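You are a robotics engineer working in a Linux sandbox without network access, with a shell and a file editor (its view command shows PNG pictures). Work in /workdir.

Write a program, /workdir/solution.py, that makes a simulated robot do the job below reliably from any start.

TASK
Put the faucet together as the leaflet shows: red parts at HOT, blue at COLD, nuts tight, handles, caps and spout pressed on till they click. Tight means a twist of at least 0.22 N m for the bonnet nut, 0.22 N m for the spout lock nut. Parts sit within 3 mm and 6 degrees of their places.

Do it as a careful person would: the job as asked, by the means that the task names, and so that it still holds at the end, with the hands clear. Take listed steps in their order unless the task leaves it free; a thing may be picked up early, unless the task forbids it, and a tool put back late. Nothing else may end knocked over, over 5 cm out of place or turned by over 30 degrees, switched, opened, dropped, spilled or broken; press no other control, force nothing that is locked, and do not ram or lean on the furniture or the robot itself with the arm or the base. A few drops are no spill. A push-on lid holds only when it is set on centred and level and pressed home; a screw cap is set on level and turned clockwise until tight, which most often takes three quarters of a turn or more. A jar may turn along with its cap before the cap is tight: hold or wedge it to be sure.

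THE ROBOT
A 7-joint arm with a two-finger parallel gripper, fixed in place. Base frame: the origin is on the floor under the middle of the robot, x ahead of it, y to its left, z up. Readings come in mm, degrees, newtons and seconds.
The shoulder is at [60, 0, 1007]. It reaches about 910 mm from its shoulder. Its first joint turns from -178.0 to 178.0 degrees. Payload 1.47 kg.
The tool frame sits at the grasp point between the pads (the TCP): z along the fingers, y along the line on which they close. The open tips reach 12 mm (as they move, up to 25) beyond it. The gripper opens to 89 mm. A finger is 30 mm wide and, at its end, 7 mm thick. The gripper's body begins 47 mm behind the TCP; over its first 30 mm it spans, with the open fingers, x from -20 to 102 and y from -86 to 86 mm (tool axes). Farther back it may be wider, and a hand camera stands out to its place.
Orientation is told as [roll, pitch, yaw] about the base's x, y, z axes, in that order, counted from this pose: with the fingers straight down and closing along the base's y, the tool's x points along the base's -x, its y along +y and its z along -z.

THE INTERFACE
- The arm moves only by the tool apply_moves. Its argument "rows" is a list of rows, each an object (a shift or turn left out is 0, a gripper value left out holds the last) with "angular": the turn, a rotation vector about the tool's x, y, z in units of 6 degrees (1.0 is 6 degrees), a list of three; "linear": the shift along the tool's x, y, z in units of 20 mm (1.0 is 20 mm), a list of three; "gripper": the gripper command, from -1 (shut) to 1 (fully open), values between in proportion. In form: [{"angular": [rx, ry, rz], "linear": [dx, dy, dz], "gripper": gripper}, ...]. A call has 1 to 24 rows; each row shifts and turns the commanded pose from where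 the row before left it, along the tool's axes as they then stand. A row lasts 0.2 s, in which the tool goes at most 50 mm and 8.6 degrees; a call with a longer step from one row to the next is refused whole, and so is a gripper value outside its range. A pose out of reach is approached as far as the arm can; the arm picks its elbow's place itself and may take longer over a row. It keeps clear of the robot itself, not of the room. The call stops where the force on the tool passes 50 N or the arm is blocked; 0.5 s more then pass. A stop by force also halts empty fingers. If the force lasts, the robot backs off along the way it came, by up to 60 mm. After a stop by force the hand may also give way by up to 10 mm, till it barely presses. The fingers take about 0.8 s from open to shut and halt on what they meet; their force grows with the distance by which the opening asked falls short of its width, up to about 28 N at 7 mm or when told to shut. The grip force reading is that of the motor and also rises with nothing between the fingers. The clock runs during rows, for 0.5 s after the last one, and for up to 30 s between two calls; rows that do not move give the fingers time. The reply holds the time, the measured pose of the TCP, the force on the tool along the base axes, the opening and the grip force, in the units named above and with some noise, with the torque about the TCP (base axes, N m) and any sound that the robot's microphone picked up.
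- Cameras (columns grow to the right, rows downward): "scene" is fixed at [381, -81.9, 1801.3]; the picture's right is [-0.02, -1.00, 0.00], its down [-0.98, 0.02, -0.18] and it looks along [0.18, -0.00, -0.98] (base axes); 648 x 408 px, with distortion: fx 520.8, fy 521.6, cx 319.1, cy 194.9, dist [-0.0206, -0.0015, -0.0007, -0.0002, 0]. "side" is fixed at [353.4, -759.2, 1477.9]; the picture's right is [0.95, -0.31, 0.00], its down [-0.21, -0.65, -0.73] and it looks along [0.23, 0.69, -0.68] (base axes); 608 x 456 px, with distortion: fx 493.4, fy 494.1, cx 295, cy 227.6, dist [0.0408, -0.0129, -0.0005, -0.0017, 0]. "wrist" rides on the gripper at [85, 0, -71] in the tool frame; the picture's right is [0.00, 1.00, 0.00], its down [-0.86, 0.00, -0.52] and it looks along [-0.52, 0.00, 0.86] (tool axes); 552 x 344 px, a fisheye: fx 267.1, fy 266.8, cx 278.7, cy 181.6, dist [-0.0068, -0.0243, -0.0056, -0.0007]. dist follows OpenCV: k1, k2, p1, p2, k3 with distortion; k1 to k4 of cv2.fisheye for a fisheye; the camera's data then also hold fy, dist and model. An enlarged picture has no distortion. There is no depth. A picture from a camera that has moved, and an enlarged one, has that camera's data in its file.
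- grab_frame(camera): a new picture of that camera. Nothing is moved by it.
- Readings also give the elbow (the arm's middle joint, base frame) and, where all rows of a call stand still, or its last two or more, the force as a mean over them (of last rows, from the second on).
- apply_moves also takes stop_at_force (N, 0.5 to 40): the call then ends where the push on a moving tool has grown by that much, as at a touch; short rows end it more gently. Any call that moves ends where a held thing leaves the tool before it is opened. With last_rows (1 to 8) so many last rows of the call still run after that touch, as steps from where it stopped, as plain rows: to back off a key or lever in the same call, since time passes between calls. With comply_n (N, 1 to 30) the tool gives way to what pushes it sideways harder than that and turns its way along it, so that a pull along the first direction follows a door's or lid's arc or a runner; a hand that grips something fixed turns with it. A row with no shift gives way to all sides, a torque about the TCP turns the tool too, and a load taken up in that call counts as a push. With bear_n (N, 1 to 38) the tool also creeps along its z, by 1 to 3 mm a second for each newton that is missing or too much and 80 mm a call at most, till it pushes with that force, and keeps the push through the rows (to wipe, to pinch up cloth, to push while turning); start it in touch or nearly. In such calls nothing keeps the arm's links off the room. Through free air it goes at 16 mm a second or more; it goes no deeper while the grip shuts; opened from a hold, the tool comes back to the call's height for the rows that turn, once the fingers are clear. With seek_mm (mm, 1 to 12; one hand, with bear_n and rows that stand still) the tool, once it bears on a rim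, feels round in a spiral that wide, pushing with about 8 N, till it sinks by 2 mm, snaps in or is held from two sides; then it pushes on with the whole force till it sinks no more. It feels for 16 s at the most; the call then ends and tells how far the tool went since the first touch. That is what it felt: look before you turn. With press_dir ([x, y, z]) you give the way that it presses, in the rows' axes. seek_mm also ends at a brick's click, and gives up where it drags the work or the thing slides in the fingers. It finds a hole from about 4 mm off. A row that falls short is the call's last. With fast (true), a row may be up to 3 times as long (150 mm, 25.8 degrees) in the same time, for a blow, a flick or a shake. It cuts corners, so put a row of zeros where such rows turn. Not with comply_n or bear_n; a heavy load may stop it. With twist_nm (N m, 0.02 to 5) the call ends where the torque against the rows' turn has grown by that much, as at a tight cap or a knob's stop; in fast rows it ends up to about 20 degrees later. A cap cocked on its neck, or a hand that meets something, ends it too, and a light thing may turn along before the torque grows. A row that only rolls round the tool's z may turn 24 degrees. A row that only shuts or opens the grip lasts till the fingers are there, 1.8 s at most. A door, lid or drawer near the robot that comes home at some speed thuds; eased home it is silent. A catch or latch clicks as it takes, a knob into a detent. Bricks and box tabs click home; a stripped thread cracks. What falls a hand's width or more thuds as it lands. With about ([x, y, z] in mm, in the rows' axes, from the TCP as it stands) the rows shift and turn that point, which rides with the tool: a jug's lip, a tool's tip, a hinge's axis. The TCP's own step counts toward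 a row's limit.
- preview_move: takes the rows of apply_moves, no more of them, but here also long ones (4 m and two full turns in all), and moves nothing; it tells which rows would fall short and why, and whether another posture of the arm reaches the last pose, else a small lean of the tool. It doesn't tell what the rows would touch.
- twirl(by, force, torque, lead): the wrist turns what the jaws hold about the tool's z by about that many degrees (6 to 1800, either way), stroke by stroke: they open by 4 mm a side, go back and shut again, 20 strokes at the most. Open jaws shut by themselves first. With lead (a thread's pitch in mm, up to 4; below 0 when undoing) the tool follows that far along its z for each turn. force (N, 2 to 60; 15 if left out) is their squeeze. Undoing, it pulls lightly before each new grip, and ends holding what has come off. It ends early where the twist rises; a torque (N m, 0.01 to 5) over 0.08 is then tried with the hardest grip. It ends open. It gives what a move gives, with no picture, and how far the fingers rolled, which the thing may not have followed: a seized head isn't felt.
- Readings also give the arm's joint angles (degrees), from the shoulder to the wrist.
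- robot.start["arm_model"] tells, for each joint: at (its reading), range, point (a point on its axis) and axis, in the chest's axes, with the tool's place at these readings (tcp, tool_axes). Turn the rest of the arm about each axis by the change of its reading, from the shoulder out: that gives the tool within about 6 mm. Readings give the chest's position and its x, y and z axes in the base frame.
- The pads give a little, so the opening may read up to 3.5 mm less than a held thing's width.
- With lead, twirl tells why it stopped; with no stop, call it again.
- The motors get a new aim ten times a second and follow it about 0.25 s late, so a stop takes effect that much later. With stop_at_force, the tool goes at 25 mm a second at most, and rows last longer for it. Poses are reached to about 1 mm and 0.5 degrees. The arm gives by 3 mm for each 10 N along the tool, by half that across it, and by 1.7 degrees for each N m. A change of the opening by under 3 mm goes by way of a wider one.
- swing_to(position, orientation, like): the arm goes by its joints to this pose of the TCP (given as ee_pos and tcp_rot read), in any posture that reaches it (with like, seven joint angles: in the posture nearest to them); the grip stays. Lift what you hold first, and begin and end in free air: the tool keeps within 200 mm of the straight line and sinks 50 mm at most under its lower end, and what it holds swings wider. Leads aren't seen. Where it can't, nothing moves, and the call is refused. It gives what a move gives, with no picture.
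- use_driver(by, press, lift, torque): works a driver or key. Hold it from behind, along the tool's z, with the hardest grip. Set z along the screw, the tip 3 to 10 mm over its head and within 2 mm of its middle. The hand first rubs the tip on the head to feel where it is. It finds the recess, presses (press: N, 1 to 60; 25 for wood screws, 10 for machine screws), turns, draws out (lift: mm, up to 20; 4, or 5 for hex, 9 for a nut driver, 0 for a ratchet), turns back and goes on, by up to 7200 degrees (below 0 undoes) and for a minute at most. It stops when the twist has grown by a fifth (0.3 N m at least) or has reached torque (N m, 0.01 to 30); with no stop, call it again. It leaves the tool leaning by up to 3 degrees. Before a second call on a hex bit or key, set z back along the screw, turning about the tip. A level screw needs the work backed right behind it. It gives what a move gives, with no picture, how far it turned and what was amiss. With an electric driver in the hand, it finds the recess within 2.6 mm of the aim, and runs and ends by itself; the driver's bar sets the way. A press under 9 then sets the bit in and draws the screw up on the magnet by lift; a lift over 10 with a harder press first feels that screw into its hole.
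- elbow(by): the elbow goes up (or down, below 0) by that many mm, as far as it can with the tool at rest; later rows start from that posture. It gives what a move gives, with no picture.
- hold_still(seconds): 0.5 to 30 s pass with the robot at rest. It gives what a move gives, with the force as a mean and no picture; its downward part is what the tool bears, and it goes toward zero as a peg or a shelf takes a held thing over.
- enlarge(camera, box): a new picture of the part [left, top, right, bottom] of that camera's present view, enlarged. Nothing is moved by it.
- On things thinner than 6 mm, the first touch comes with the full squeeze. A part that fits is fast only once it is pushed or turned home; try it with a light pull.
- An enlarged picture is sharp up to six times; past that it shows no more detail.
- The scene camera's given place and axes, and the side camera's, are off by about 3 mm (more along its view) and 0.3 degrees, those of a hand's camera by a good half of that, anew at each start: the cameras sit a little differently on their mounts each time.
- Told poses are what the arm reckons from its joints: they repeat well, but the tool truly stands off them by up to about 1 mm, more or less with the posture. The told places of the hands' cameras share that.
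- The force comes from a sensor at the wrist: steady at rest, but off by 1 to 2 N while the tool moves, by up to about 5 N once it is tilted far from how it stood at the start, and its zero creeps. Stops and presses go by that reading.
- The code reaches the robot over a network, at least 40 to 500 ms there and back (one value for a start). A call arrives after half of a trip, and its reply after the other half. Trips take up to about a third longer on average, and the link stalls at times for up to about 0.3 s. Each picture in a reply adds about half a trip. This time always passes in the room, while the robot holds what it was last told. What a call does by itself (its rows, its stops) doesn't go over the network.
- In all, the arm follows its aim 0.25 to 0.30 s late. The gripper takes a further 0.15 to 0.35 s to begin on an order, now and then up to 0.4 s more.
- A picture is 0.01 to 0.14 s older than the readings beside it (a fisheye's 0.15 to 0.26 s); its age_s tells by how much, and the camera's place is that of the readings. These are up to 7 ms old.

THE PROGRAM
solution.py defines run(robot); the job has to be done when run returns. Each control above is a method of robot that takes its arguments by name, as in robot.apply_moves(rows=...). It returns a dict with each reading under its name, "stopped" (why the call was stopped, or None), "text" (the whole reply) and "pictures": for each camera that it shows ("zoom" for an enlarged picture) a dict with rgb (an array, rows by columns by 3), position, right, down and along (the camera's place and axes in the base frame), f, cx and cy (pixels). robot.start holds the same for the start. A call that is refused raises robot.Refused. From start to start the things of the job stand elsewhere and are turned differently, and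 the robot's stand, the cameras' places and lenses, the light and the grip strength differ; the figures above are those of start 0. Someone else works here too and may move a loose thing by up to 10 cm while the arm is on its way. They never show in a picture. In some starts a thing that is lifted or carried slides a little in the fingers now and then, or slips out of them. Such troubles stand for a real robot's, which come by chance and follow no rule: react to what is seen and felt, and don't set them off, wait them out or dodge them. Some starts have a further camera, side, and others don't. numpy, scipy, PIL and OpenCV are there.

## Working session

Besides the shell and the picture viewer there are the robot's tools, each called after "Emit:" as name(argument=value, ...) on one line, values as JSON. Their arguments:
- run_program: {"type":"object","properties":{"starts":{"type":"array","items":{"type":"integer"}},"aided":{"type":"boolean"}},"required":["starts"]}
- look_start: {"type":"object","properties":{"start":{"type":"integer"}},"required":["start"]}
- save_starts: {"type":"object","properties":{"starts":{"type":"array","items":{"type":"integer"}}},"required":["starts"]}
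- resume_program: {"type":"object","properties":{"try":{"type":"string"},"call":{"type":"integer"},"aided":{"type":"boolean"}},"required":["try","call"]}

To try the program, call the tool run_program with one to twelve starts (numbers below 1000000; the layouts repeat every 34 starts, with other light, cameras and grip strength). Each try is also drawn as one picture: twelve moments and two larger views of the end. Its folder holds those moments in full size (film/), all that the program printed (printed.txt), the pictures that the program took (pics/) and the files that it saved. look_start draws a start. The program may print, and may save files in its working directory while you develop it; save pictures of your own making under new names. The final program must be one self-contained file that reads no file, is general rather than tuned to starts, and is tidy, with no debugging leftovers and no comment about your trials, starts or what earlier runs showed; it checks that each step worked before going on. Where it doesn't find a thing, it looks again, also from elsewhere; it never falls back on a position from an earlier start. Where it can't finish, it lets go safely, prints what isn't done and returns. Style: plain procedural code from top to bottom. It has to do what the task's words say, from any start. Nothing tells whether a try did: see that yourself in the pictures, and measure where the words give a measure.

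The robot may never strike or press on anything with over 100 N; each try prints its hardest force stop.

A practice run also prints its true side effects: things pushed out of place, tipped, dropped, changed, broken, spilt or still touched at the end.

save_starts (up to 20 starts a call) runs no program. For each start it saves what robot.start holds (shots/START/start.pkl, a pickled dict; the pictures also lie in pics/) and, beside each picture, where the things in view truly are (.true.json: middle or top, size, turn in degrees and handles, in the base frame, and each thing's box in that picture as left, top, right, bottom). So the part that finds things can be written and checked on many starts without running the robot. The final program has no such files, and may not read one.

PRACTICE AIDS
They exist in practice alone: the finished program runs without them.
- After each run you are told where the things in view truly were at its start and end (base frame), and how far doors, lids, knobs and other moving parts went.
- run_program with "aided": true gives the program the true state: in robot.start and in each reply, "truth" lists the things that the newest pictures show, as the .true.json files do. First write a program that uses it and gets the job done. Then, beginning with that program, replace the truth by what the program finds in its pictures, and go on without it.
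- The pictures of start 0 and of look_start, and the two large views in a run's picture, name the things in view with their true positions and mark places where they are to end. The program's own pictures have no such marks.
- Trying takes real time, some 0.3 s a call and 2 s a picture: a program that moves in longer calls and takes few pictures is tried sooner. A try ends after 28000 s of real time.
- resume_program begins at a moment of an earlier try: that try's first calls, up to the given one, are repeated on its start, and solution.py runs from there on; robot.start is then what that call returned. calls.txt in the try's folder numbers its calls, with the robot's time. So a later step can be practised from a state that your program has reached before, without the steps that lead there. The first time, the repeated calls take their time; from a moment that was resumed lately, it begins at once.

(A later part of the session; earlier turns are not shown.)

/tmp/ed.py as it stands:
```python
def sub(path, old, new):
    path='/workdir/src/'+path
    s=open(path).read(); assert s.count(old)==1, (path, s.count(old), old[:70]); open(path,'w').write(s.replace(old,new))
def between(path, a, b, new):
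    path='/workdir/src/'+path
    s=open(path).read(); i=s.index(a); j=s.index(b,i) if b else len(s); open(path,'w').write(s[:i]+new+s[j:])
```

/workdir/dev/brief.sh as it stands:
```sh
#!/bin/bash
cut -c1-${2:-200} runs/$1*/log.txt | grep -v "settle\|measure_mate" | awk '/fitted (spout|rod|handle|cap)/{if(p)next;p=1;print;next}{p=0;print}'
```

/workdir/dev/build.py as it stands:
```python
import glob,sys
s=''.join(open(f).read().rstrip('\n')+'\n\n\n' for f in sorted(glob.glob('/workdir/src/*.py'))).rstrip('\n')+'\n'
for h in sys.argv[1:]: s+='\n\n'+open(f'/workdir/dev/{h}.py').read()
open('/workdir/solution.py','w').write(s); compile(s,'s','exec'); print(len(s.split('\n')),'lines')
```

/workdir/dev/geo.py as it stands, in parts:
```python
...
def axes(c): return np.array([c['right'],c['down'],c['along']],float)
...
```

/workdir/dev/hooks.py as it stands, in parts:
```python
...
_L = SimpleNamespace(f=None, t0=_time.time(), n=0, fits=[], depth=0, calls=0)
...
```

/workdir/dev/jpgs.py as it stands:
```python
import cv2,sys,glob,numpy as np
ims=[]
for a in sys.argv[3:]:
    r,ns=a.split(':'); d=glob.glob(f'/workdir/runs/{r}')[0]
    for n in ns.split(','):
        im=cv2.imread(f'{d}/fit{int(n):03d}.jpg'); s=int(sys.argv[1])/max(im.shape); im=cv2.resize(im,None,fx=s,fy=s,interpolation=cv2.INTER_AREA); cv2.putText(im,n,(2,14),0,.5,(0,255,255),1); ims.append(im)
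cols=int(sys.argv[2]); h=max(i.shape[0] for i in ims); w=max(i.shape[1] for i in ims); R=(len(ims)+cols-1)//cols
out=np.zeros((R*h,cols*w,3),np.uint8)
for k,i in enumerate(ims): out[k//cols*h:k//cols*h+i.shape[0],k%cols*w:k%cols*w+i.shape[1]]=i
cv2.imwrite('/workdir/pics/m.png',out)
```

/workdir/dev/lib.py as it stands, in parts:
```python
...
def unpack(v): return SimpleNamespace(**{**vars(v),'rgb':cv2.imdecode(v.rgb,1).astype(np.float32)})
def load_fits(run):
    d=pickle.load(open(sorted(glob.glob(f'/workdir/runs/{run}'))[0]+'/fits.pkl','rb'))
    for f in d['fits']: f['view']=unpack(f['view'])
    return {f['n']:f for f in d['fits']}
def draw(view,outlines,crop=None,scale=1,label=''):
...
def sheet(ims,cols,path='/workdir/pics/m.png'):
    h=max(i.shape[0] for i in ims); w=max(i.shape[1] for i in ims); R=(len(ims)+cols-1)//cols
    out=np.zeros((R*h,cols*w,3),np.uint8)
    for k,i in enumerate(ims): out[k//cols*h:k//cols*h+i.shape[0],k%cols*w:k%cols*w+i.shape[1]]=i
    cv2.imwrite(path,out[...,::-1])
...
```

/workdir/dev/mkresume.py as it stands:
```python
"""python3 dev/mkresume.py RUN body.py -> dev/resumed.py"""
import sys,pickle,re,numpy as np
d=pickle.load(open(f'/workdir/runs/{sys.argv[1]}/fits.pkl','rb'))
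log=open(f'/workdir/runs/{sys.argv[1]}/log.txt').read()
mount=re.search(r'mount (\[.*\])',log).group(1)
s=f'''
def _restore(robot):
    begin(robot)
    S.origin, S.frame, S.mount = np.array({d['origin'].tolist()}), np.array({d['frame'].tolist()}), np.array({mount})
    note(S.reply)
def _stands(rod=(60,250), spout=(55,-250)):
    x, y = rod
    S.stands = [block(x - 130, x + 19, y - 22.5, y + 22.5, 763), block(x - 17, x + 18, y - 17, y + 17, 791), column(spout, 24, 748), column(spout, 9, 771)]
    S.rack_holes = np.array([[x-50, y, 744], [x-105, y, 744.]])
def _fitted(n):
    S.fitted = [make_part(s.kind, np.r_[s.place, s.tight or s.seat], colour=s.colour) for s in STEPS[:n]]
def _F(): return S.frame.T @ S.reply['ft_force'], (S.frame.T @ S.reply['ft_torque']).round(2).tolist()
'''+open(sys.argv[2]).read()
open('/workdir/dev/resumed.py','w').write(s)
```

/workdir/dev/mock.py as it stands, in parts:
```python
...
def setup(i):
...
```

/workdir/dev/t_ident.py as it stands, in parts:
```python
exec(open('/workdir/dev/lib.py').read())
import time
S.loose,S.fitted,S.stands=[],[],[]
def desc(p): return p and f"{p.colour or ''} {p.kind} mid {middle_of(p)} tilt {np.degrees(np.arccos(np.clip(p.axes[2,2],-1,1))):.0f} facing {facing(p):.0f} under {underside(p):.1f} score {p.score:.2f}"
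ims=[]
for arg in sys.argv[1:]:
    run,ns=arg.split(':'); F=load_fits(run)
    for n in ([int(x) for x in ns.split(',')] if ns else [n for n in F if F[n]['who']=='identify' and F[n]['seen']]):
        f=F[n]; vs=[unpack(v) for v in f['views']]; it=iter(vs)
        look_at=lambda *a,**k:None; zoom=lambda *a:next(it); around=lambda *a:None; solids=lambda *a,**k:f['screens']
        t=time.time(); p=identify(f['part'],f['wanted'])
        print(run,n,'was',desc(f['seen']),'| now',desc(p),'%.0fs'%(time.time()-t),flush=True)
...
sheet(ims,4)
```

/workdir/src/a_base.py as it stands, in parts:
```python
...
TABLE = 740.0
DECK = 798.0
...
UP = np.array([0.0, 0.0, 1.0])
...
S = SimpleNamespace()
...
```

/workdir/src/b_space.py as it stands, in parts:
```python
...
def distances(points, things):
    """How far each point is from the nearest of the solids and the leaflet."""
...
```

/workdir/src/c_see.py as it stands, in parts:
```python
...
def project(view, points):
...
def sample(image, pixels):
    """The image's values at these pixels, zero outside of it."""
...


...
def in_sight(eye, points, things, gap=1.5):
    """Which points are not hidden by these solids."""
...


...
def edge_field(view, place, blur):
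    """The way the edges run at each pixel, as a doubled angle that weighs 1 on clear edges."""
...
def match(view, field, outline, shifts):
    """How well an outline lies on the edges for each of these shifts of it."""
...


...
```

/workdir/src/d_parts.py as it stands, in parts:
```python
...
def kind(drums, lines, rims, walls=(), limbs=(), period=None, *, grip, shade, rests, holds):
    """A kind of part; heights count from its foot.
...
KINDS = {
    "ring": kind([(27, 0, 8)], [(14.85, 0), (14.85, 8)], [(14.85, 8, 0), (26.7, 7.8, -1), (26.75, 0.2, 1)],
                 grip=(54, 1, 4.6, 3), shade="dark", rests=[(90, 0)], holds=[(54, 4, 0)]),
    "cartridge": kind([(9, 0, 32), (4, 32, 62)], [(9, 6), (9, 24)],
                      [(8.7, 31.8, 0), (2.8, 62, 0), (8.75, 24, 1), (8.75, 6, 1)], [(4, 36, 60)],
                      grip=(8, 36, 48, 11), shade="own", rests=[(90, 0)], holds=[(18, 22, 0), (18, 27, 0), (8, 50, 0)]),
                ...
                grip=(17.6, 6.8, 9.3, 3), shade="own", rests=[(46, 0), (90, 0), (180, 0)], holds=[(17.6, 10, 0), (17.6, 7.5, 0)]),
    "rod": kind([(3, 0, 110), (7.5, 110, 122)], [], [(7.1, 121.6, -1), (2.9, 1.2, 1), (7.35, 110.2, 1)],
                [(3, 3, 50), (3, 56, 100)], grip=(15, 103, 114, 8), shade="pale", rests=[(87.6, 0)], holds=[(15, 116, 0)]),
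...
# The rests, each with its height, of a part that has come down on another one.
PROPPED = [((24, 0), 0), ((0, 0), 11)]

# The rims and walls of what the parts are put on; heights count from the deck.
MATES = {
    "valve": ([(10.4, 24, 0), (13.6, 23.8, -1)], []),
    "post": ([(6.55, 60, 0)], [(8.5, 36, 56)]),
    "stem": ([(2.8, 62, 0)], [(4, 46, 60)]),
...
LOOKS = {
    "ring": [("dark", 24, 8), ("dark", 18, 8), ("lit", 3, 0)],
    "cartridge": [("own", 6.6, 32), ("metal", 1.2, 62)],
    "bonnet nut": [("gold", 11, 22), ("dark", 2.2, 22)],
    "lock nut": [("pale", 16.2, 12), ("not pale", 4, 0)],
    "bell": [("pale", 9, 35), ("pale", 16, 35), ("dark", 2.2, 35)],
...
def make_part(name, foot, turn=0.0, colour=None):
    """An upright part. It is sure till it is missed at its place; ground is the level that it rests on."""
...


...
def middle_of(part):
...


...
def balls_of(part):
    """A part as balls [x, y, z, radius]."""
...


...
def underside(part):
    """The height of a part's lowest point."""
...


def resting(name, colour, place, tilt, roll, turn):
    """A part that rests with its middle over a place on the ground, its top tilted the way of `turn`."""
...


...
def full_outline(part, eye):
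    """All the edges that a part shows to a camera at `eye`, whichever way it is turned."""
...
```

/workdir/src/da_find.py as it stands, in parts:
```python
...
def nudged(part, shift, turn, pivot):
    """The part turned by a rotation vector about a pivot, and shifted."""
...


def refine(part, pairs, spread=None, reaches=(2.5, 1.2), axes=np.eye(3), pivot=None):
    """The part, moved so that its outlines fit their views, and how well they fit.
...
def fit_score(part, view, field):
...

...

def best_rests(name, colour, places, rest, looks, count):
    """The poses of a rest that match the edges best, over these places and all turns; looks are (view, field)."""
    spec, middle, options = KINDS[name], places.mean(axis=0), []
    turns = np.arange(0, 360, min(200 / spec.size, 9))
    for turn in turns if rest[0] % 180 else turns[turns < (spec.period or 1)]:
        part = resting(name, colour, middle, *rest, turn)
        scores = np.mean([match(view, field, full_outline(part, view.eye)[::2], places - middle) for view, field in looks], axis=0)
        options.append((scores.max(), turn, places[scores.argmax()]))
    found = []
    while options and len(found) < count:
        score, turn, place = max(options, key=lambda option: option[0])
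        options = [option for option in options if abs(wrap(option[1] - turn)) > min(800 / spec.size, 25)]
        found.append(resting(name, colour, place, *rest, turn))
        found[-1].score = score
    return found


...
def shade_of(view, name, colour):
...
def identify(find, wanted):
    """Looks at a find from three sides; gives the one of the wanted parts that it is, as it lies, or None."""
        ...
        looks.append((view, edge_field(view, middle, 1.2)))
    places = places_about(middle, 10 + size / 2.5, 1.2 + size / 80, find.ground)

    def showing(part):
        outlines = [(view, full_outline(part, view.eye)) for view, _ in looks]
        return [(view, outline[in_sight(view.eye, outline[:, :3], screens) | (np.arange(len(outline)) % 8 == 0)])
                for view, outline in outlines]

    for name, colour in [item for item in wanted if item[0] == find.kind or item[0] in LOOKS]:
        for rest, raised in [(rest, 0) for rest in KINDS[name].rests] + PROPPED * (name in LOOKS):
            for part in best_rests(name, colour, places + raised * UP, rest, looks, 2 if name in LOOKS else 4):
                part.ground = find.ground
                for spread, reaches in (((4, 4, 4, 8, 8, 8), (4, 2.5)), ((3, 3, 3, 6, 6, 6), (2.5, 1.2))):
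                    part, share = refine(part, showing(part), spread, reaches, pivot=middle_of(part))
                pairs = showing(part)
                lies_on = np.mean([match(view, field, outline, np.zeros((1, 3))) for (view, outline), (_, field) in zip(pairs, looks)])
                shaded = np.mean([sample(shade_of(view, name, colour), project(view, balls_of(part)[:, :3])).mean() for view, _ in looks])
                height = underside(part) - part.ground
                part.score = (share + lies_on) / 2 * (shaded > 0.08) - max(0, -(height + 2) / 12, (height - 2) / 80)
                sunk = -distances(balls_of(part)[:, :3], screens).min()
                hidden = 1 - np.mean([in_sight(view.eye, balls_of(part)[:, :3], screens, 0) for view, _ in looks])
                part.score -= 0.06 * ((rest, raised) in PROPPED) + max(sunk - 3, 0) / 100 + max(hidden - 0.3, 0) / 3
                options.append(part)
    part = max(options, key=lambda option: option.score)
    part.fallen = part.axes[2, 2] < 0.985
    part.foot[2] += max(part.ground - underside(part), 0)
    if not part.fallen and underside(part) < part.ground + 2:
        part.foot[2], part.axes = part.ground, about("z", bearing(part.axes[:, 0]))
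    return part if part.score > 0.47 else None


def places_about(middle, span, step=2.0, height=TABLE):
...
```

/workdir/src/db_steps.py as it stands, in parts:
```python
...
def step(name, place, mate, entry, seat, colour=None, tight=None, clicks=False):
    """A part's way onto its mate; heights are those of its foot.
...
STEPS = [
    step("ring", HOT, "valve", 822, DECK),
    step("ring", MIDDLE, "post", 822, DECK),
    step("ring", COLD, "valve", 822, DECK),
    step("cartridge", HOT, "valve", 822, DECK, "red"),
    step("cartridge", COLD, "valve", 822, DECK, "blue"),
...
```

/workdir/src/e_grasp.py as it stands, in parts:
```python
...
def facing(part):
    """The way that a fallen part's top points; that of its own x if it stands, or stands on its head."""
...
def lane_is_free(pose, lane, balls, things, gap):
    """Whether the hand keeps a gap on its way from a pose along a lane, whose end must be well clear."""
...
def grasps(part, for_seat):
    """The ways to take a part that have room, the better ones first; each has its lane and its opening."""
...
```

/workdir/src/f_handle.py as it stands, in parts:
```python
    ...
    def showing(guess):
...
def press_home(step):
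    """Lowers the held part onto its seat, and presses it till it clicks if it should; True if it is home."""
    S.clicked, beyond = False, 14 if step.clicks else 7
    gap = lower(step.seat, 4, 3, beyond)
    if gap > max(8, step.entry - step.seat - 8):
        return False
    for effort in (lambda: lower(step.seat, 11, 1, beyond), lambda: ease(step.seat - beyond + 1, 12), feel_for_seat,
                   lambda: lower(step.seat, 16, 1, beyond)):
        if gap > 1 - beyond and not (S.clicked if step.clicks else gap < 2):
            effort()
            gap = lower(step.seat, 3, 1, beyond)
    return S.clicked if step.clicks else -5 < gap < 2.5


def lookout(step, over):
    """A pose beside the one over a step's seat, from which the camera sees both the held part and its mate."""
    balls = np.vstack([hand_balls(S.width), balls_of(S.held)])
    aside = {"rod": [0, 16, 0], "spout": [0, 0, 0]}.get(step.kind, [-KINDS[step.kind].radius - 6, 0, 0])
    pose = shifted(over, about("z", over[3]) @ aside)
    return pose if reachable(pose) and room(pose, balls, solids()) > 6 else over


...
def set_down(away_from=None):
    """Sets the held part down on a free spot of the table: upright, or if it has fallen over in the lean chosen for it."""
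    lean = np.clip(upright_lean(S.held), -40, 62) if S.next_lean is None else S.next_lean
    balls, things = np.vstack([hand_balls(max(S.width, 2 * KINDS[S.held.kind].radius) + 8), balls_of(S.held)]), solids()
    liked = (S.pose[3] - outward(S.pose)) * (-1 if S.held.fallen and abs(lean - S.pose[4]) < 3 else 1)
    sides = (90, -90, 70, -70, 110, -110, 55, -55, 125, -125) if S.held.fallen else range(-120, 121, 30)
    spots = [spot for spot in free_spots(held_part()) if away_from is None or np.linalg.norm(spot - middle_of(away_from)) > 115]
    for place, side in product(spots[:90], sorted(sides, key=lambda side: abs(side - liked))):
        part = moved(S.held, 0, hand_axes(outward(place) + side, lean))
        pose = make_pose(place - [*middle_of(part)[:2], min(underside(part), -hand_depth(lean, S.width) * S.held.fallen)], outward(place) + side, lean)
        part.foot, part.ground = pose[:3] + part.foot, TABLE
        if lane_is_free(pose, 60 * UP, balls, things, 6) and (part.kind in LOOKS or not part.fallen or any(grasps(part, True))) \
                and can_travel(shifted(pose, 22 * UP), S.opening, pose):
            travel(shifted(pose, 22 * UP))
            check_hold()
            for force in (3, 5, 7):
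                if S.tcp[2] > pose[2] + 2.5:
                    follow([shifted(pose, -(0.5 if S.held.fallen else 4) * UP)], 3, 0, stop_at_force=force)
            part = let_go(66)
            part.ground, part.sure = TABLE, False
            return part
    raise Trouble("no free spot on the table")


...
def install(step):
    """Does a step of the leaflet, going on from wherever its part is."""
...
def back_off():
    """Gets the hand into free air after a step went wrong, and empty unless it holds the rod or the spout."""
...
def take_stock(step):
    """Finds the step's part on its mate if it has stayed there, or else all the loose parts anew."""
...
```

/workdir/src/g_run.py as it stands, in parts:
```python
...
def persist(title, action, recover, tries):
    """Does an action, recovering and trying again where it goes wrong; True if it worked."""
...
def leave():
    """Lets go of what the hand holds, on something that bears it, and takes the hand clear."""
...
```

View /workdir/pics/m.png

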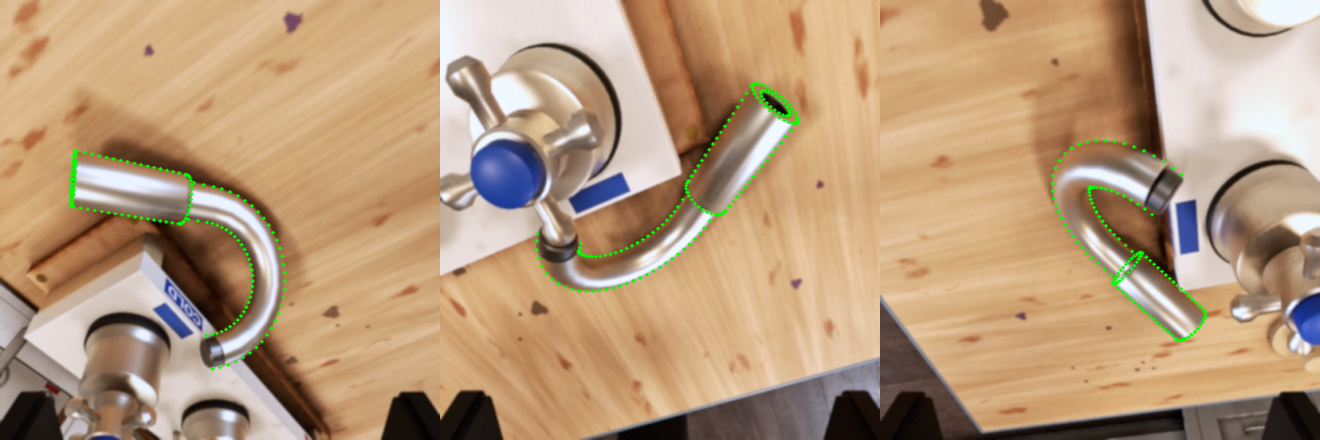

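```bash
cd /workdir; cp -r src /tmp/src_bak_057; cat > /tmp/e1.py <<'E'
exec(open('/tmp/ed.py').read())
sub('d_parts.py','''PROPPED = [((24, 0), 0), ((0, 0), 11)]
''','''PROPPED = [((24, 0), 0), ((0, 0), 11)]

# The (tilt, roll) in which the long parts may lean against something.
LEANING = {"rod": list(product((30, 45, 60, 75, 105, 120, 135, 150), [0])),
           "spout": list(product((65, 85, 105, 125, 145), (-70, -45, -15, 15, 45, 70)))}
''')
sub('d_parts.py','''kind([(3, 0, 110), (7.5, 110, 122)], [], ''','''kind([(3, 0, 110), (7.5, 110, 122)], [(7.05, 122)], ''')
sub('da_find.py','''def best_rests(name, colour, places, rest, looks, count):''','''def best_rests(name, colour, places, rest, looks, count, coarseness=1):''')
sub('da_find.py','''np.arange(0, 360, min(200 / spec.size, 9))''','''np.arange(0, 360, min(200 * coarseness / spec.size, 9))''')
between('da_find.py','''    for name, colour in [item for item in wanted if item[0] == find.kind''','''    part = max(options, key=lambda option: option.score)
    part.fallen''','''    def judged(part, doubt, reaches):
        part.ground = find.ground
        for spread, stage in (((4, 4, 4, 8, 8, 8), reaches), ((3, 3, 3, 6, 6, 6), (2.5, 1.2))):
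            part, share = refine(part, showing(part), spread, stage, pivot=middle_of(part))
        pairs, points = showing(part), balls_of(part)[:, :3]
        lies_on = np.mean([match(view, field, outline, np.zeros((1, 3))) for (view, outline), (_, field) in zip(pairs, looks)])
        shaded = np.mean([sample(shade_of(view, part.kind, part.colour), project(view, points)).mean() for view, _ in looks])
        height, sunk = underside(part) - part.ground, -distances(points, screens).min()
        hidden = 1 - np.mean([in_sight(view.eye, points, screens, 0) for view, _ in looks])
        part.score = (share + lies_on) / 2 * (shaded > 0.08) - max(0, -(height + 2) / 12, (height - 2) / 80)
        part.score -= doubt + max(sunk - 3, 0) / 100 + max(hidden - 0.3, 0) / 3
        return part

    for name, colour in [item for item in wanted if item[0] == find.kind or item[0] in LOOKS]:
        for rest, raised in [(rest, 0) for rest in KINDS[name].rests] + PROPPED * (name in LOOKS):
            guesses = best_rests(name, colour, places + raised * UP, rest, looks, 2 if name in LOOKS else 4)
            options += [judged(guess, 0.06 * ((rest, raised) in PROPPED), (4, 2.5)) for guess in guesses]
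    if find.kind in LEANING and find.fallen and max(option.score for option in options) < 0.56:
        blurred = [(view, edge_field(view, middle, 2.5)) for view, _ in looks]
        places = places_about(middle, 10 + size / 2, 4, find.ground)
        guesses = [best_rests(find.kind, None, places, rest, blurred, 1, 3)[0] for rest in LEANING[find.kind]]
        options += [judged(guess, 0.06, (9, 6, 4, 2.5)) for guess in sorted(guesses, key=lambda guess: -guess.score)[:4]]
''')
sub('f_handle.py','''if gap > max(8, step.entry - step.seat - 8):''','''if gap > np.clip(step.entry - step.seat - 8, 8, 30):''')
sub('f_handle.py','''{"rod": [0, 16, 0], "spout"''','''{"rod": [0, 45 if S.held.fallen else 16, 0], "spout"''')
sub('f_handle.py','''        part.foot, part.ground = pose[:3] + part.foot, TABLE
        if lane_is_free(pose, 60 * UP, balls, things, 6) and (part.kind in LOOKS or not part.fallen or any(grasps(part, True))) \\
''','''        lying = resting(part.kind, part.colour, place, *KINDS[part.kind].rests[1 if part.axes[2, 1] > 0 else -1], facing(part))
        if lane_is_free(pose, 60 * UP, balls, things, 6) and (part.kind in LOOKS or not part.fallen or any(grasps(lying, True))) \\
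''')
E
python3 /tmp/e1.py; grep -n "options = solids\|screens, options" src/da_find.py; python3 - <<'E'
exec(open('/workdir/dev/lib.py').read())
for r in (90,-90,47): print(r, resting('spout',None,np.array([0,0,740.]),92,r,0).axes[2])
E
python3 dev/t_ident.py 057_start107:119,120,121,122,124,125 057_start103:97,118,119,120
```

```text
135:    screens, options = solids([find], over=find.ground + 5), []
90 [-0.    1.   -0.03]
-90 [-0.   -1.   -0.03]
47 [-0.68  0.73 -0.03]
057_start107 119 was None | now  spout mid [ -51.56 -120.41  786.46] tilt 106 facing 128 under 740.0 score 0.64 35s
057_start107 120 was None | now  spout mid [ -51.68 -120.19  786.69] tilt 106 facing 128 under 740.0 score 0.64 36s
057_start107 121 was None | now  spout mid [ -68.05 -128.93  797.35] tilt 106 facing 128 under 740.0 score 0.49 36s
057_start107 122 was None | now None 35s
057_start107 124 was None | now None 34s
057_start107 125 was None | now None 35s
057_start103 97 was  rod mid [-73.27 265.2  745.95] tilt 87 facing 83 under 740.0 score 0.63 | now  rod mid [-72.81 265.8  747.82] tilt 85 facing 84 under 740.0 score 0.50 7s
057_start103 118 was None | now None 7s
057_start103 119 was None | now  rod mid [ 69.7   11.79 758.47] tilt 95 facing -88 under 745.2 score 0.48 7s
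057_start103 120 was  rod mid [ 63.73  54.59 805.17] tilt 90 facing 90 under 798.0 score 0.51 | now None 7s
```

```bash
cd /workdir; cat > /tmp/e2.py <<'E'
exec(open('/tmp/ed.py').read())
sub('da_find.py','''        options += [judged(guess, 0.06, (9, 6, 4, 2.5)) for guess in sorted(guesses, key=lambda guess: -guess.score)[:4]]
''','''        for guess in sorted(guesses, key=lambda guess: -guess.score)[:3]:
            guess = judged(guess, 0, (9, 6, 4))
            rolled = [nudged(guess, 0, roll * guess.axes[:, 2], guess.foot) for roll in range(-42, 43, 6)]
            options.append(judged(max(rolled, key=lambda part: sum(fit_score(part, *look) for look in blurred)), 0.06, (4, 2.5)))
''')
E
python3 /tmp/e2.py; python3 dev/t_ident.py 057_start107:119,121 057_start103:97; sed -i 's/(7.5, 110, 122)\], \[(7.05, 122)\]/(7.5, 110, 122)], []/' src/d_parts.py;  python3 dev/t_ident.py 057_start103:97,119,120; grep -l "identify.* rod mid.*-> *rod" runs/*/log.txt
```

```text
057_start107 119 was None | now  spout mid [ -51.58 -120.41  786.49] tilt 106 facing 128 under 740.0 score 0.64 34s
057_start107 121 was None | now  spout mid [ -51.7  -120.35  786.65] tilt 106 facing 128 under 740.0 score 0.62 37s
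057_start103 97 was  rod mid [-73.27 265.2  745.95] tilt 87 facing 83 under 740.0 score 0.63 | now  rod mid [-72.81 265.8  747.82] tilt 85 facing 84 under 740.0 score 0.50 8s
057_start103 97 was  rod mid [-73.27 265.2  745.95] tilt 87 facing 83 under 740.0 score 0.63 | now  rod mid [-71.49 265.24 746.02] tilt 87 facing 84 under 740.0 score 0.63 3s
057_start103 119 was None | now None 7s
057_start103 120 was  rod mid [ 63.73  54.59 805.17] tilt 90 facing 90 under 798.0 score 0.51 | now  rod mid [ 62.15  55.79 805.3 ] tilt 90 facing 90 under 798.0 score 0.51 7s
runs/035_start8/log.txt
runs/038_start69/log.txt
runs/057_start103/log.txt
```

```bash
cd /workdir; cat > dev/t_one.py <<'E'
exec(open('/workdir/dev/lib.py').read())
S.loose,S.fitted,S.stands=[],[],[]
ims=[]
for arg in sys.argv[1:]:
    run,n=arg.split(':'); f=load_fits(run)[int(n)]; vs=[unpack(v) for v in f['views']]; it=iter(vs)
    look_at=lambda *a,**k:None; zoom=lambda *a:next(it); around=lambda *a:None; solids=lambda *a,**k:f['screens']
    p=identify(f['part'],f['wanted'])
    print(p and (middle_of(p),p.score))
    for v in vs:
        if p is None: ims.append(draw(v,[],scale=500/v.rgb.shape[1])); continue
        ol=full_outline(p,v.eye); px=project(v,ol[:,:3]); c=np.r_[px.min(0)-15,px.max(0)+15]
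        ims.append(draw(v,[ol],c,scale=500/max(c[2:]-c[:2])))
sheet(ims,3)
E
python3 dev/t_one.py 057_start103:97 057_start103:120
```

```text
(array([-71.49, 265.24, 746.02]), np.float64(0.6348170618733842))
(array([ 62.15,  55.79, 805.3 ]), np.float64(0.5074547820562568))
```

View /workdir/pics/m.png

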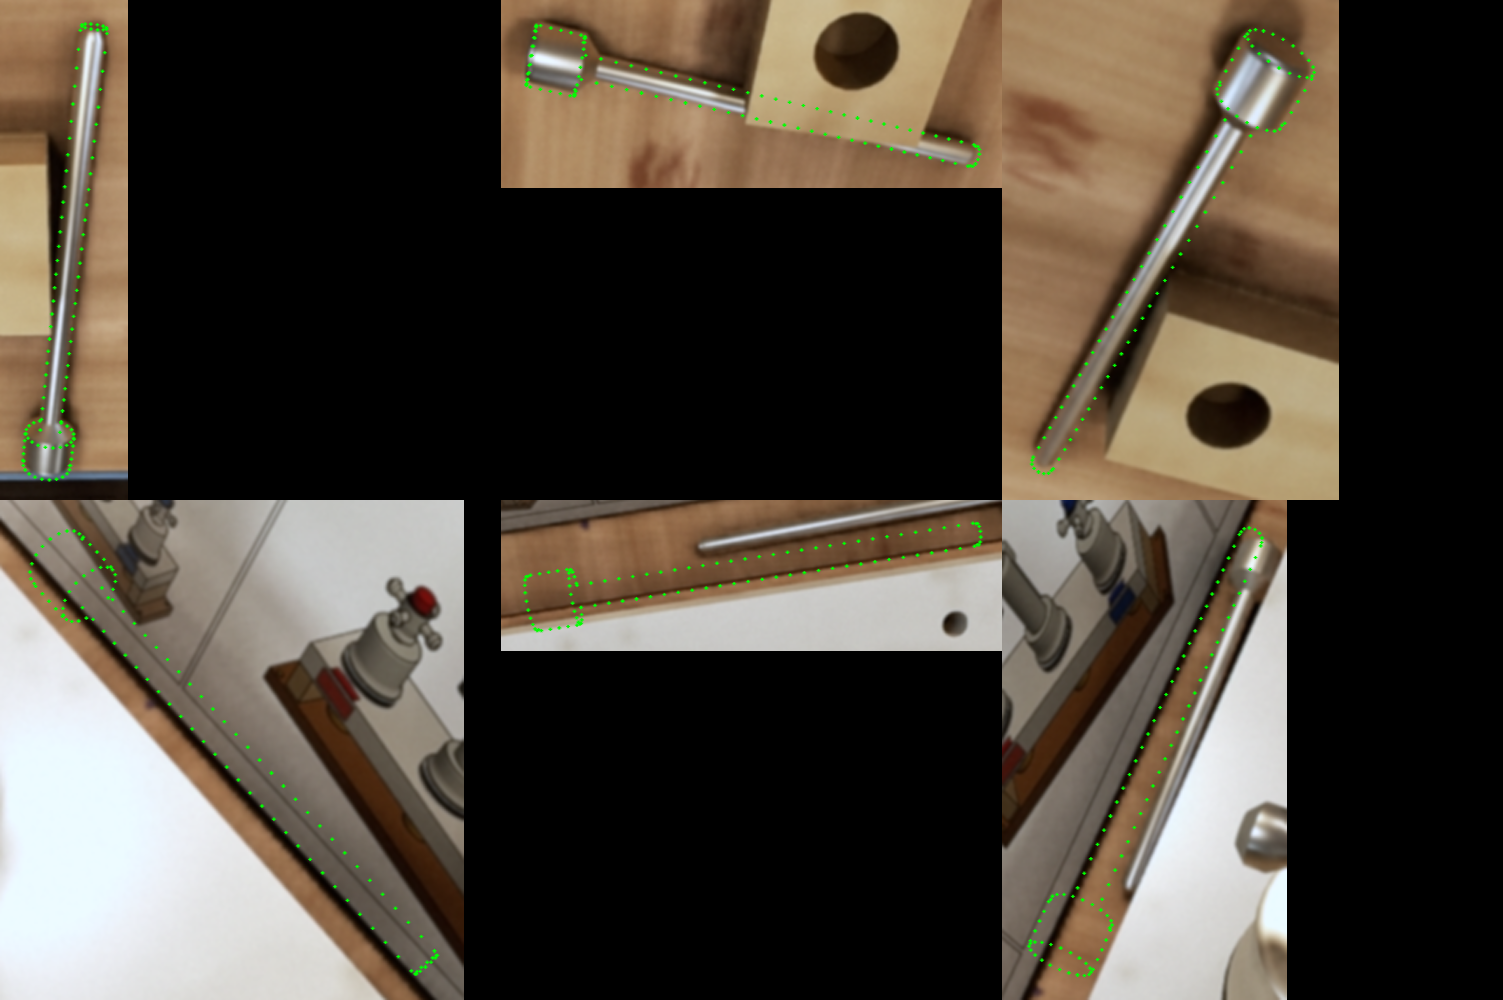

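```bash
cd /workdir; cat > /tmp/e3.py <<'E'
exec(open('/tmp/ed.py').read())
sub('da_find.py','''        part.score -= doubt + max(sunk - 3, 0) / 100 + max(hidden - 0.3, 0) / 3
''','''        beside_deck = part.ground == DECK and (np.abs(middle_of(part)[:2] - [6, 0]) > [50, 144]).any()
        part.score -= doubt + beside_deck + max(sunk - 3, 0) / 100 + max(hidden - 0.3, 0) / 3
''')
sub('f_handle.py','''        return False
    for effort in''','''        return False
    if step.kind == "rod" and gap < 12:
        return True
    for effort in''')
E
python3 /tmp/e3.py
cat > /tmp/body.py <<'E'
def run(robot):
    _restore(robot); _stands(); _fitted(15); S.off_centre=[-1.0]
    S.homes={'rod':np.array([60,250,744.]),'spout':np.array([54.5,-250,748.])}
    p=resting('rod',None,np.array([-73,277,740.]),87.6,0,0)
    S.loose=[make_part('spout',S.homes['spout'])]
    S.loose.append(identify(p,[('rod',None)]))
    step=STEPS[15]
    print(persist(step.title, lambda: install(step), lambda: (back_off(), take_stock(step)), 2))
    leave()
    _pickle.dump(dict(fits=_L.fits, origin=S.origin, frame=S.frame), open('fits.pkl', 'wb'))
E
python3 dev/mkresume.py 057_start103 /tmp/body.py; python3 dev/build.py hooks resumed; grep -n -E "^ *(32[0-9]|330)\b" runs/057_start103/calls.txt | cut -c1-120; grep -n -E "^ *(28[0-9]|29[0-5])\b" runs/057_start107/calls.txt | cut -c1-120
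```

```text
1984 lines
320:320 947.9 s apply_moves
321:321 948.3 s enlarge
322:322 950.1 s apply_moves
323:323 952.4 s apply_moves
324:324 953.4 s apply_moves
325:325 954.4 s apply_moves
326:326 958.4 s apply_moves
327:327 959.8 s apply_moves
328:328 961.6 s apply_moves
329:329 962.0 s enlarge
330:330 967.3 s apply_moves
280:280 940.7 s apply_moves
281:281 941.2 s enlarge
282:282 943.9 s apply_moves
283:283 947.5 s apply_moves
284:284 948.9 s apply_moves
285:285 950.4 s apply_moves
286:286 952.0 s apply_moves
287:287 955.6 s apply_moves
288:288 959.7 s apply_moves
289:289 960.1 s enlarge
290:290 962.0 s apply_moves
291:291 963.7 s apply_moves
292:292 964.9 s apply_moves
293:293 966.1 s apply_moves
294:294 967.3 s apply_moves
295:295 969.1 s apply_moves
```

```bash
cd /workdir; awk '$2>1128 && $2<1200' runs/057_start103/calls.txt | awk '{printf "%s:%s:%s ", $1,$2,$4}'; echo; awk '$2>1085 && $2<1170' runs/057_start107/calls.txt | awk '{printf "%s:%s:%s ", $1,$2,$4}'
```

```text
420:1133.1:apply_moves 421:1134.1:apply_moves 422:1135.9:hold_still 423:1137.3:apply_moves 424:1141.0:apply_moves 425:1141.3:preview_move 426:1144.0:apply_moves 427:1144.3:enlarge 428:1144.8:preview_move 429:1148.7:apply_moves 430:1149.0:enlarge 431:1149.5:preview_move 432:1152.1:apply_moves 433:1152.4:enlarge 434:1153.0:preview_move 435:1155.8:apply_moves 436:1156.1:enlarge 437:1156.6:preview_move 438:1159.0:apply_moves 439:1159.4:enlarge 440:1159.9:preview_move 441:1162.3:apply_moves 442:1162.6:enlarge 443:1163.1:preview_move 444:1165.5:apply_moves 445:1165.8:enlarge 446:1166.4:preview_move 447:1168.8:apply_moves 448:1169.1:enlarge 449:1170.7:preview_move 450:1175.0:apply_moves 451:1175.3:enlarge 452:1175.8:preview_move 453:1180.2:apply_moves 454:1180.5:enlarge 455:1181.0:preview_move 456:1185.5:apply_moves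 457:1185.8:enlarge 458:1193.3:apply_moves 459:1193.7:preview_move 460:1198.2:apply_moves 461:1198.5:enlarge 
353:1086.0:apply_moves 354:1091.5:apply_moves 355:1093.4:hold_still 356:1095.0:apply_moves 357:1098.7:apply_moves 358:1099.2:preview_move 359:1102.8:apply_moves 360:1103.2:enlarge 361:1104.2:preview_move 362:1109.5:apply_moves 363:1109.9:enlarge 364:1110.9:preview_move 365:1114.3:apply_moves 366:1114.8:enlarge 367:1115.8:preview_move 368:1118.6:apply_moves 369:1119.1:enlarge 370:1119.8:preview_move 371:1122.4:apply_moves 372:1122.9:enlarge 373:1123.6:preview_move 374:1126.2:apply_moves 375:1126.7:enlarge 376:1127.4:preview_move 377:1130.0:apply_moves 378:1130.4:enlarge 379:1131.1:preview_move 380:1133.7:apply_moves 381:1134.2:enlarge 382:1135.4:preview_move 383:1137.6:apply_moves 384:1138.1:enlarge 385:1138.8:preview_move 386:1141.4:apply_moves 387:1141.9:enlarge 388:1142.6:preview_move 389:1145.4:apply_moves 390:1145.8:enlarge 391:1146.5:preview_move 392:1149.1:apply_moves 393:1149.6:enlarge 394:1150.3:preview_move 395:1152.9:apply_moves 396:1153.4:enlarge 397:1154.1:preview_move 398:1156.7:apply_moves 399:1157.1:enlarge 400:1157.8:preview_move 401:1160.6:apply_moves 402:1161.0:enlarge 403:1163.8:preview_move 404:1169.6:apply_moves 
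```

Emit:
resume_program(try="057_start103", call=448)

```text
start 103: the program ran to its end; ended at 1245 s after 37 calls; force stops 0; side effects: none; picture: runs/058_start103/film.png
truly, at the start (base frame, mm): base ring middle [413.0, 325.0, 744.0], turned 40.0 degrees; base ring middle [521.0, 208.0, 744.0], turned -51.0 degrees; base ring middle [774.0, 96.0, 744.0], turned -7.0 degrees; red cartridge middle [455.0, 578.0, 771.0], turned -14.0 degrees; tall trim bell middle [340.0, 445.0, 757.0], turned -37.0 degrees; blue cartridge middle [505.0, 467.0, 771.0], turned -27.0 degrees; tall trim bell middle [659.0, 78.0, 757.0], turned 40.0 degrees; low spout collar middle [608.0, 234.0, 751.0], turned 43.0 degrees; lift rod middle [527.0, 569.0, 805.0], turned -45.0 degrees; bonnet nut middle [446.0, 251.0, 751.0], turned -32.0 degrees; cross handle middle [455.0, 401.0, 753.0], turned -43.0 degrees; red index cap middle [497.0, 325.0, 747.0], turned -69.0 degrees; bonnet nut middle [566.0, 149.0, 751.0], turned 166.0 degrees; cross handle middle [706.0, 159.0, 753.0], turned 93.0 degrees; blue index cap middle [647.0, 195.0, 747.0], turned -38.0 degrees; spout lock nut middle [559.0, 311.0, 746.0], turned -9.0 degrees
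truly, at the end (base frame, mm): base ring middle [589.0, 422.0, 802.0], turned 35.0 degrees; base ring middle [660.0, 349.0, 802.0], turned -52.0 degrees; base ring middle [734.0, 278.0, 802.0], turned 9.0 degrees; red cartridge middle [590.0, 422.0, 829.0], turned -32.0 degrees; tall trim bell middle [590.0, 422.0, 823.0], turned -57.0 degrees; blue cartridge middle [733.0, 278.0, 829.0], turned 77.0 degrees; tall trim bell middle [733.0, 279.0, 823.0], turned 175.0 degrees; low spout collar middle [662.0, 349.0, 817.0], turned -117.0 degrees; lift rod middle [689.0, 377.0, 813.0], turned -111.0 degrees; bonnet nut middle [589.0, 422.0, 823.0], turned -42.0 degrees; cross handle middle [589.0, 422.0, 859.0], turned -46.0 degrees; red index cap middle [589.0, 422.0, 874.0], turned -69.0 degrees; bonnet nut middle [733.0, 278.0, 823.0], turned -71.0 degrees; cross handle middle [733.0, 278.0, 859.0], turned 45.0 degrees; blue index cap middle [733.0, 278.0, 874.0], turned -33.0 degrees; spout lock nut middle [661.0, 350.0, 812.0], turned -22.0 degrees
True
```

```bash
cd /workdir; dev/brief.sh 058_start103 170 | tail -14
cat > /tmp/body.py <<'E'
def run(robot):
    _restore(robot); _stands(); _fitted(16); S.off_centre=[-1.0]
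    S.homes={'rod':np.array([60,250,744.]),'spout':np.array([54.5,-250,748.])}
    p=resting('spout',None,np.array([-82,-118,740.]),92,90,0)
    S.loose=[identify(p,[('spout',None)])]
    step=STEPS[16]
    print(persist(step.title, lambda: install(step), lambda: (back_off(), take_stock(step)), 2))
    leave()
    _pickle.dump(dict(fits=_L.fits, origin=S.origin, frame=S.frame), open('fits.pkl', 'wb'))
E
python3 dev/mkresume.py 057_start107 /tmp/body.py; python3 dev/build.py hooks resumed
cat > /tmp/t.py <<'E'
exec(open('/workdir/dev/mock.py').read())
setup(5)
S.fitted=[make_part(s.kind, np.r_[s.place, s.end], colour=s.colour) for s in STEPS[:16]]
p=make_part('spout',[-35.47,-193.77,773.9]); p.axes=Rotation.from_matrix([[-0.46,-0.65,-0.6 ],[-0.6,-0.26,0.75],[-0.65,0.71,-0.27]]).as_matrix(); p.fallen=True; p.ground=740.; S.loose=[p]
import time,itertools
for fs in (True,False):
    t=time.time(); g=list(itertools.islice(grasps(p,fs),3)); print(fs,[(x.pose.round(),x.side,x.depth,x.askew,x.next_lean,x.span) for x in g],time.time()-t)
E
python3 /tmp/t.py
```

```text
  1186     fit 7 judged rod at [-54.3 339.4 743.2] d [-2.4  2.1  0.2] rot [1.  0.1 3.2] share 0.25 n 102
  1186     fit 8 judged rod at [-54.4 339.9 743.3] d [-0.1  0.5  0. ] rot [0.5 0.  0.3] share 0.34 n 102
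  1186     fit 9 judged rod at [-61.9 228.6 738.5] d [ 0.2  1.3 -4.5] rot [ 2.2  0.8 -0.5] share 0.34 n 83
  1186     fit 10 judged rod at [-61.9 228.7 738.4] d [ 0.   0.1 -0.1] rot [ 0.1  0.3 -0.1] share 0.46 n 74
  1186   identify 11  rod mid [-73.  277.  745.6] tilt 88 facing 0 under 740.0 score 0.60 ->  rod mid [-72.1 265.3 746.3] tilt 87 facing 83 under 740.0 score 0.60 13s
  1186  == STEP rod in its hole real 749 calls 5
  1186   pick rod [-79.7 204.8 743. ] pose [-63.7 324.6 773.   82.9 -39. ] side 11 slack 8  rod mid [-72.1 265.3 746.3] tilt 87 facing 83 under 740.0 score 0.60 depth 4 h
  1198     fit 12 look_closely rod at [-80.5 204.7 743. ] d [ 0.2 -0.1  0. ] rot [ 0.  -0.  -0.1] share 0.79 n 98
  1210   picked open 14.7 grip 28.4 held [-75.4  -1.  100.2] j [66.6, 64.9, 8.5, 52.5, -39.4, 88.7, -46.0]
  1221     fit 13 fitted rod at [ 30.   45.6 814.4] d [ 0.4 -1.8  0.2] rot [0.6 0.2 0.8] share 0.67 n 36
  1233    lower 4 gap -3.4 F [-0.3 -0.1  2.7] xy [38.6  0.3] 
  1237     fit 18 seen_on_mate rod at [ 36.2   1.4 753.9] d [-1.8  3.4  1.9] rot [1.9 0.9 0. ] share 0.92 n 60
  1241  swing from [14.3, 9.9, 10.8, 89.6, -2.1, 80.5, 1.6]
  1242  swung True [25.7, 9.1, -0.4, 89.0, -0.1, 81.9, -4.9]
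1983 lines
True [] 0.06949996948242188
False [(array([ -84., -133.,  773.,  -51.,    0.]), 8, 7, True, 0, 26), (array([ -84., -133.,  773.,  129.,    0.]), -8, 7, True, 0, 26), (array([ -84., -133.,  777.,  -51.,    0.]), 8, 3, True, 0, 26)] 2.5582025051116943
```

```bash
cd /workdir; grep -n "identify" dev/hooks.py | head; sed -i "s/'identify', *'spot'/'identify', 'judged', 'spot'/; s/'spot', *'identify'/'spot', 'judged', 'identify'/" dev/hooks.py; grep -n "judged" dev/hooks.py; python3 dev/build.py hooks resumed
```

```text
32:    if who in ('spot', 'spot_fallen', 'identify', 'still_there'): return
53:    _log(' identify', _L.n, _desc(find), '->', _desc(r), '%.0fs' % (_time.time() - t))
55:    _L.fits.append(dict(n=_L.n, who='identify', part=find, seen=r, wanted=wanted, view=_pack(_L.zooms[1]), views=[_pack(v) for v in _L.zooms], screens=solids([find], over=find.ground + 5)))
56:_wrap('identify', before=lambda *a: _time.time(), after=_ident)
1983 lines
```

Emit:
resume_program(try="057_start107", call=402)

```text
start 107: the program ran to its end; ended at 1697 s after 152 calls; force stops 0; side effects: none; picture: runs/059_start107/film.png
truly, at the start (base frame, mm): base ring middle [342.0, 509.0, 744.0], turned -179.0 degrees; base ring middle [442.0, 315.0, 744.0], turned 32.0 degrees; base ring middle [677.0, 80.0, 744.0], turned -40.0 degrees; red cartridge middle [521.0, 557.0, 771.0], turned -154.0 degrees; tall trim bell middle [300.0, 422.0, 757.0], turned -48.0 degrees; blue cartridge middle [339.0, 375.0, 771.0], turned 42.0 degrees; tall trim bell middle [709.0, 169.0, 757.0], turned 149.0 degrees; low spout collar middle [603.0, 263.0, 751.0], turned -9.0 degrees; lift rod middle [491.0, 605.0, 805.0], turned -45.0 degrees; bonnet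 nut middle [346.0, 317.0, 751.0], turned 143.0 degrees; cross handle middle [456.0, 461.0, 753.0], turned 161.0 degrees; red index cap middle [527.0, 394.0, 747.0], turned -30.0 degrees; bonnet nut middle [534.0, 162.0, 751.0], turned 133.0 degrees; cross handle middle [605.0, 126.0, 753.0], turned 18.0 degrees; blue index cap middle [480.0, 267.0, 747.0], turned 142.0 degrees; spout lock nut middle [544.0, 318.0, 746.0], turned 80.0 degrees
truly, at the end (base frame, mm): base ring middle [625.0, 386.0, 802.0], turned 154.0 degrees; base ring middle [554.0, 457.0, 802.0], turned 36.0 degrees; base ring middle [698.0, 314.0, 802.0], turned 99.0 degrees; red cartridge middle [554.0, 457.0, 829.0], turned -161.0 degrees; tall trim bell middle [553.0, 456.0, 823.0], turned -65.0 degrees; blue cartridge middle [698.0, 314.0, 829.0], turned 124.0 degrees; tall trim bell middle [697.0, 315.0, 823.0], turned 161.0 degrees; low spout collar middle [625.0, 386.0, 817.0], turned 0.0 degrees; lift rod middle [653.0, 412.0, 813.0], turned -64.0 degrees; bonnet nut middle [554.0, 457.0, 823.0], turned 121.0 degrees; cross handle middle [554.0, 457.0, 859.0], turned 135.0 degrees; red index cap middle [554.0, 457.0, 874.0], turned -28.0 degrees; bonnet nut middle [698.0, 314.0, 823.0], turned 12.0 degrees; cross handle middle [698.0, 314.0, 859.0], turned -135.0 degrees; blue index cap middle [698.0, 314.0, 874.0], turned 136.0 degrees; spout lock nut middle [626.0, 385.0, 812.0], turned 70.0 degrees
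spout on the middle post: the spout is not in the fingers
spout on the middle post: the spout was not found
False
```

```bash
cd /workdir; sed -i "s/if who in ('spot', 'spot_fallen', 'identify', 'still_there')/if who in ('spot', 'spot_fallen', 'identify', 'judged', 'still_there')/" dev/hooks.py; grep -v judged runs/059_start107/log.txt | cut -c1-220 | head -30
```

```text
  1182   identify 37  spout mid [ -82. -118.  754.] tilt 92 facing 0 under 740.0 score 0.60 ->  spout mid [ -51.4 -120.2  786.5] tilt 106 facing 128 under 740.0 score 0.63 53s
  1182  == STEP spout on the middle post real 632 calls 6
  1182   pick spout [ -35.4 -193.5  773.8] pose [ -83.2 -131.4  772.7  128.3    0. ] side -8 slack 9  spout mid [ -51.4 -120.2  786.5] tilt 106 facing 128 under 740.0 score 0.63 depth 7 hold (21, 73, 0) next 0
  1217     fit 38 look_closely spout at [ -35.8 -193.7  773.8] d [ 0.6 -0.2  0. ] rot [0.  0.  0.3] share 0.82 n 146
  1226   picked open 22.4 grip 23.8 held [-78.7  -1.   -1.3] j [-3.6, 53.5, 35.8, 79.3, -33.6, 58.0, -134.9]
  1230     ~ ['stopped in row 13: the held thing left the tool; the commanded pose is now the measured one'] F [-0.  -0.1 -0.3] open 0.0 pose [ -84.  -131.8  830.1  128.9    0.1]
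  1230  !! install Trouble the spout is not in the fingers | pose [ -84.  -131.8  830.1  128.9    0.1] open 0.0
  1240     fit 39 seen_on_mate spout at [ -0.2  -0.6 827.3] d [-0.2 -0.6 -0.7] rot [ 0.   0.  -0.5] share 0.49 n 106
  1246     fit 40 seen_on_mate spout at [  0.2   0.4 826.9] d [ 0.2  0.4 -1.1] rot [ 0.   0.  -0.1] share 0.38 n 100
  1251     fit 41 seen_on_mate spout at [ -0.1  -0.1 829.6] d [-0.1 -0.1  1.6] rot [ 0.   0.  -0.2] share 0.65 n 104
  1298   finds [('spout', [23, -97, 812], 92, 0.92), ('spout', [79, -104, 754], 92, 0.89), ('spout', [42, 74, 812], 92, 0.88), ('spout', [47, 112, 812], 92, 0.87), ('spout', [-59, -70, 754], 92, 0.63), ('spout', [-17, -1
  1317   identify 78  spout mid [ 23.3 -97.  812. ] tilt 92 facing 0 under 798.0 score 0.92 -> None 47s
  1359  swing from [-33.9, 33.0, 74.9, 80.8, -31.9, 89.7, 20.0]
  1362  swung True [30.5, 6.0, 0.0, 92.9, 0.2, 81.1, -3.9]
  1370   identify 115  spout mid [  79.3 -104.4  754. ] tilt 92 facing 0 under 740.0 score 0.89 -> None 60s
  1412  swing from [-19.9, 12.3, 52.3, 91.8, -10.0, 80.5, 6.7]
  1414  swung True [29.9, 5.9, 0.8, 92.9, -0.2, 81.0, -3.4]
  1423   identify 152  spout mid [ 42.2  73.9 812. ] tilt 92 facing 0 under 798.0 score 0.88 -> None 59s
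  1465  swing from [-35.9, 19.1, 77.6, 94.0, -19.1, 82.1, 13.8]
  1468  swung True [29.5, 6.1, 1.1, 92.7, -0.3, 81.3, -3.5]
  1476   identify 189  spout mid [ 47.2 111.7 812. ] tilt 92 facing 0 under 798.0 score 0.87 -> None 59s
  1523   identify 226  spout mid [-59.5 -69.8 754. ] tilt 92 facing 0 under 740.0 score 0.63 -> None 58s
  1581   identify 263  spout mid [ -17.4 -177.1  754. ] tilt 92 facing 0 under 740.0 score 0.60 -> None 62s
  1627   identify 288  spout mid [   9.7 -250.   809.6] tilt 0 facing 0 under 748.0 score 0.60 -> None 32s
  1662   identify 325  spout mid [ -36.2 -105.4  812. ] tilt 92 facing 0 under 798.0 score 0.51 -> None 54s
  1662  survey [] missing [('spout', None)]
  1662  == STEP spout on the middle post real 1120 calls 63
  1662  !! install Trouble the spout was not found | pose [-29.7 -73.7 989.   79.9 -12. ] open 88.7
```

```bash
cd /workdir; python3 dev/jpgs.py 480 3 059_start107:38,78,226,263,325,41 2>&1 | tail -1
```

```text
(no output)
```

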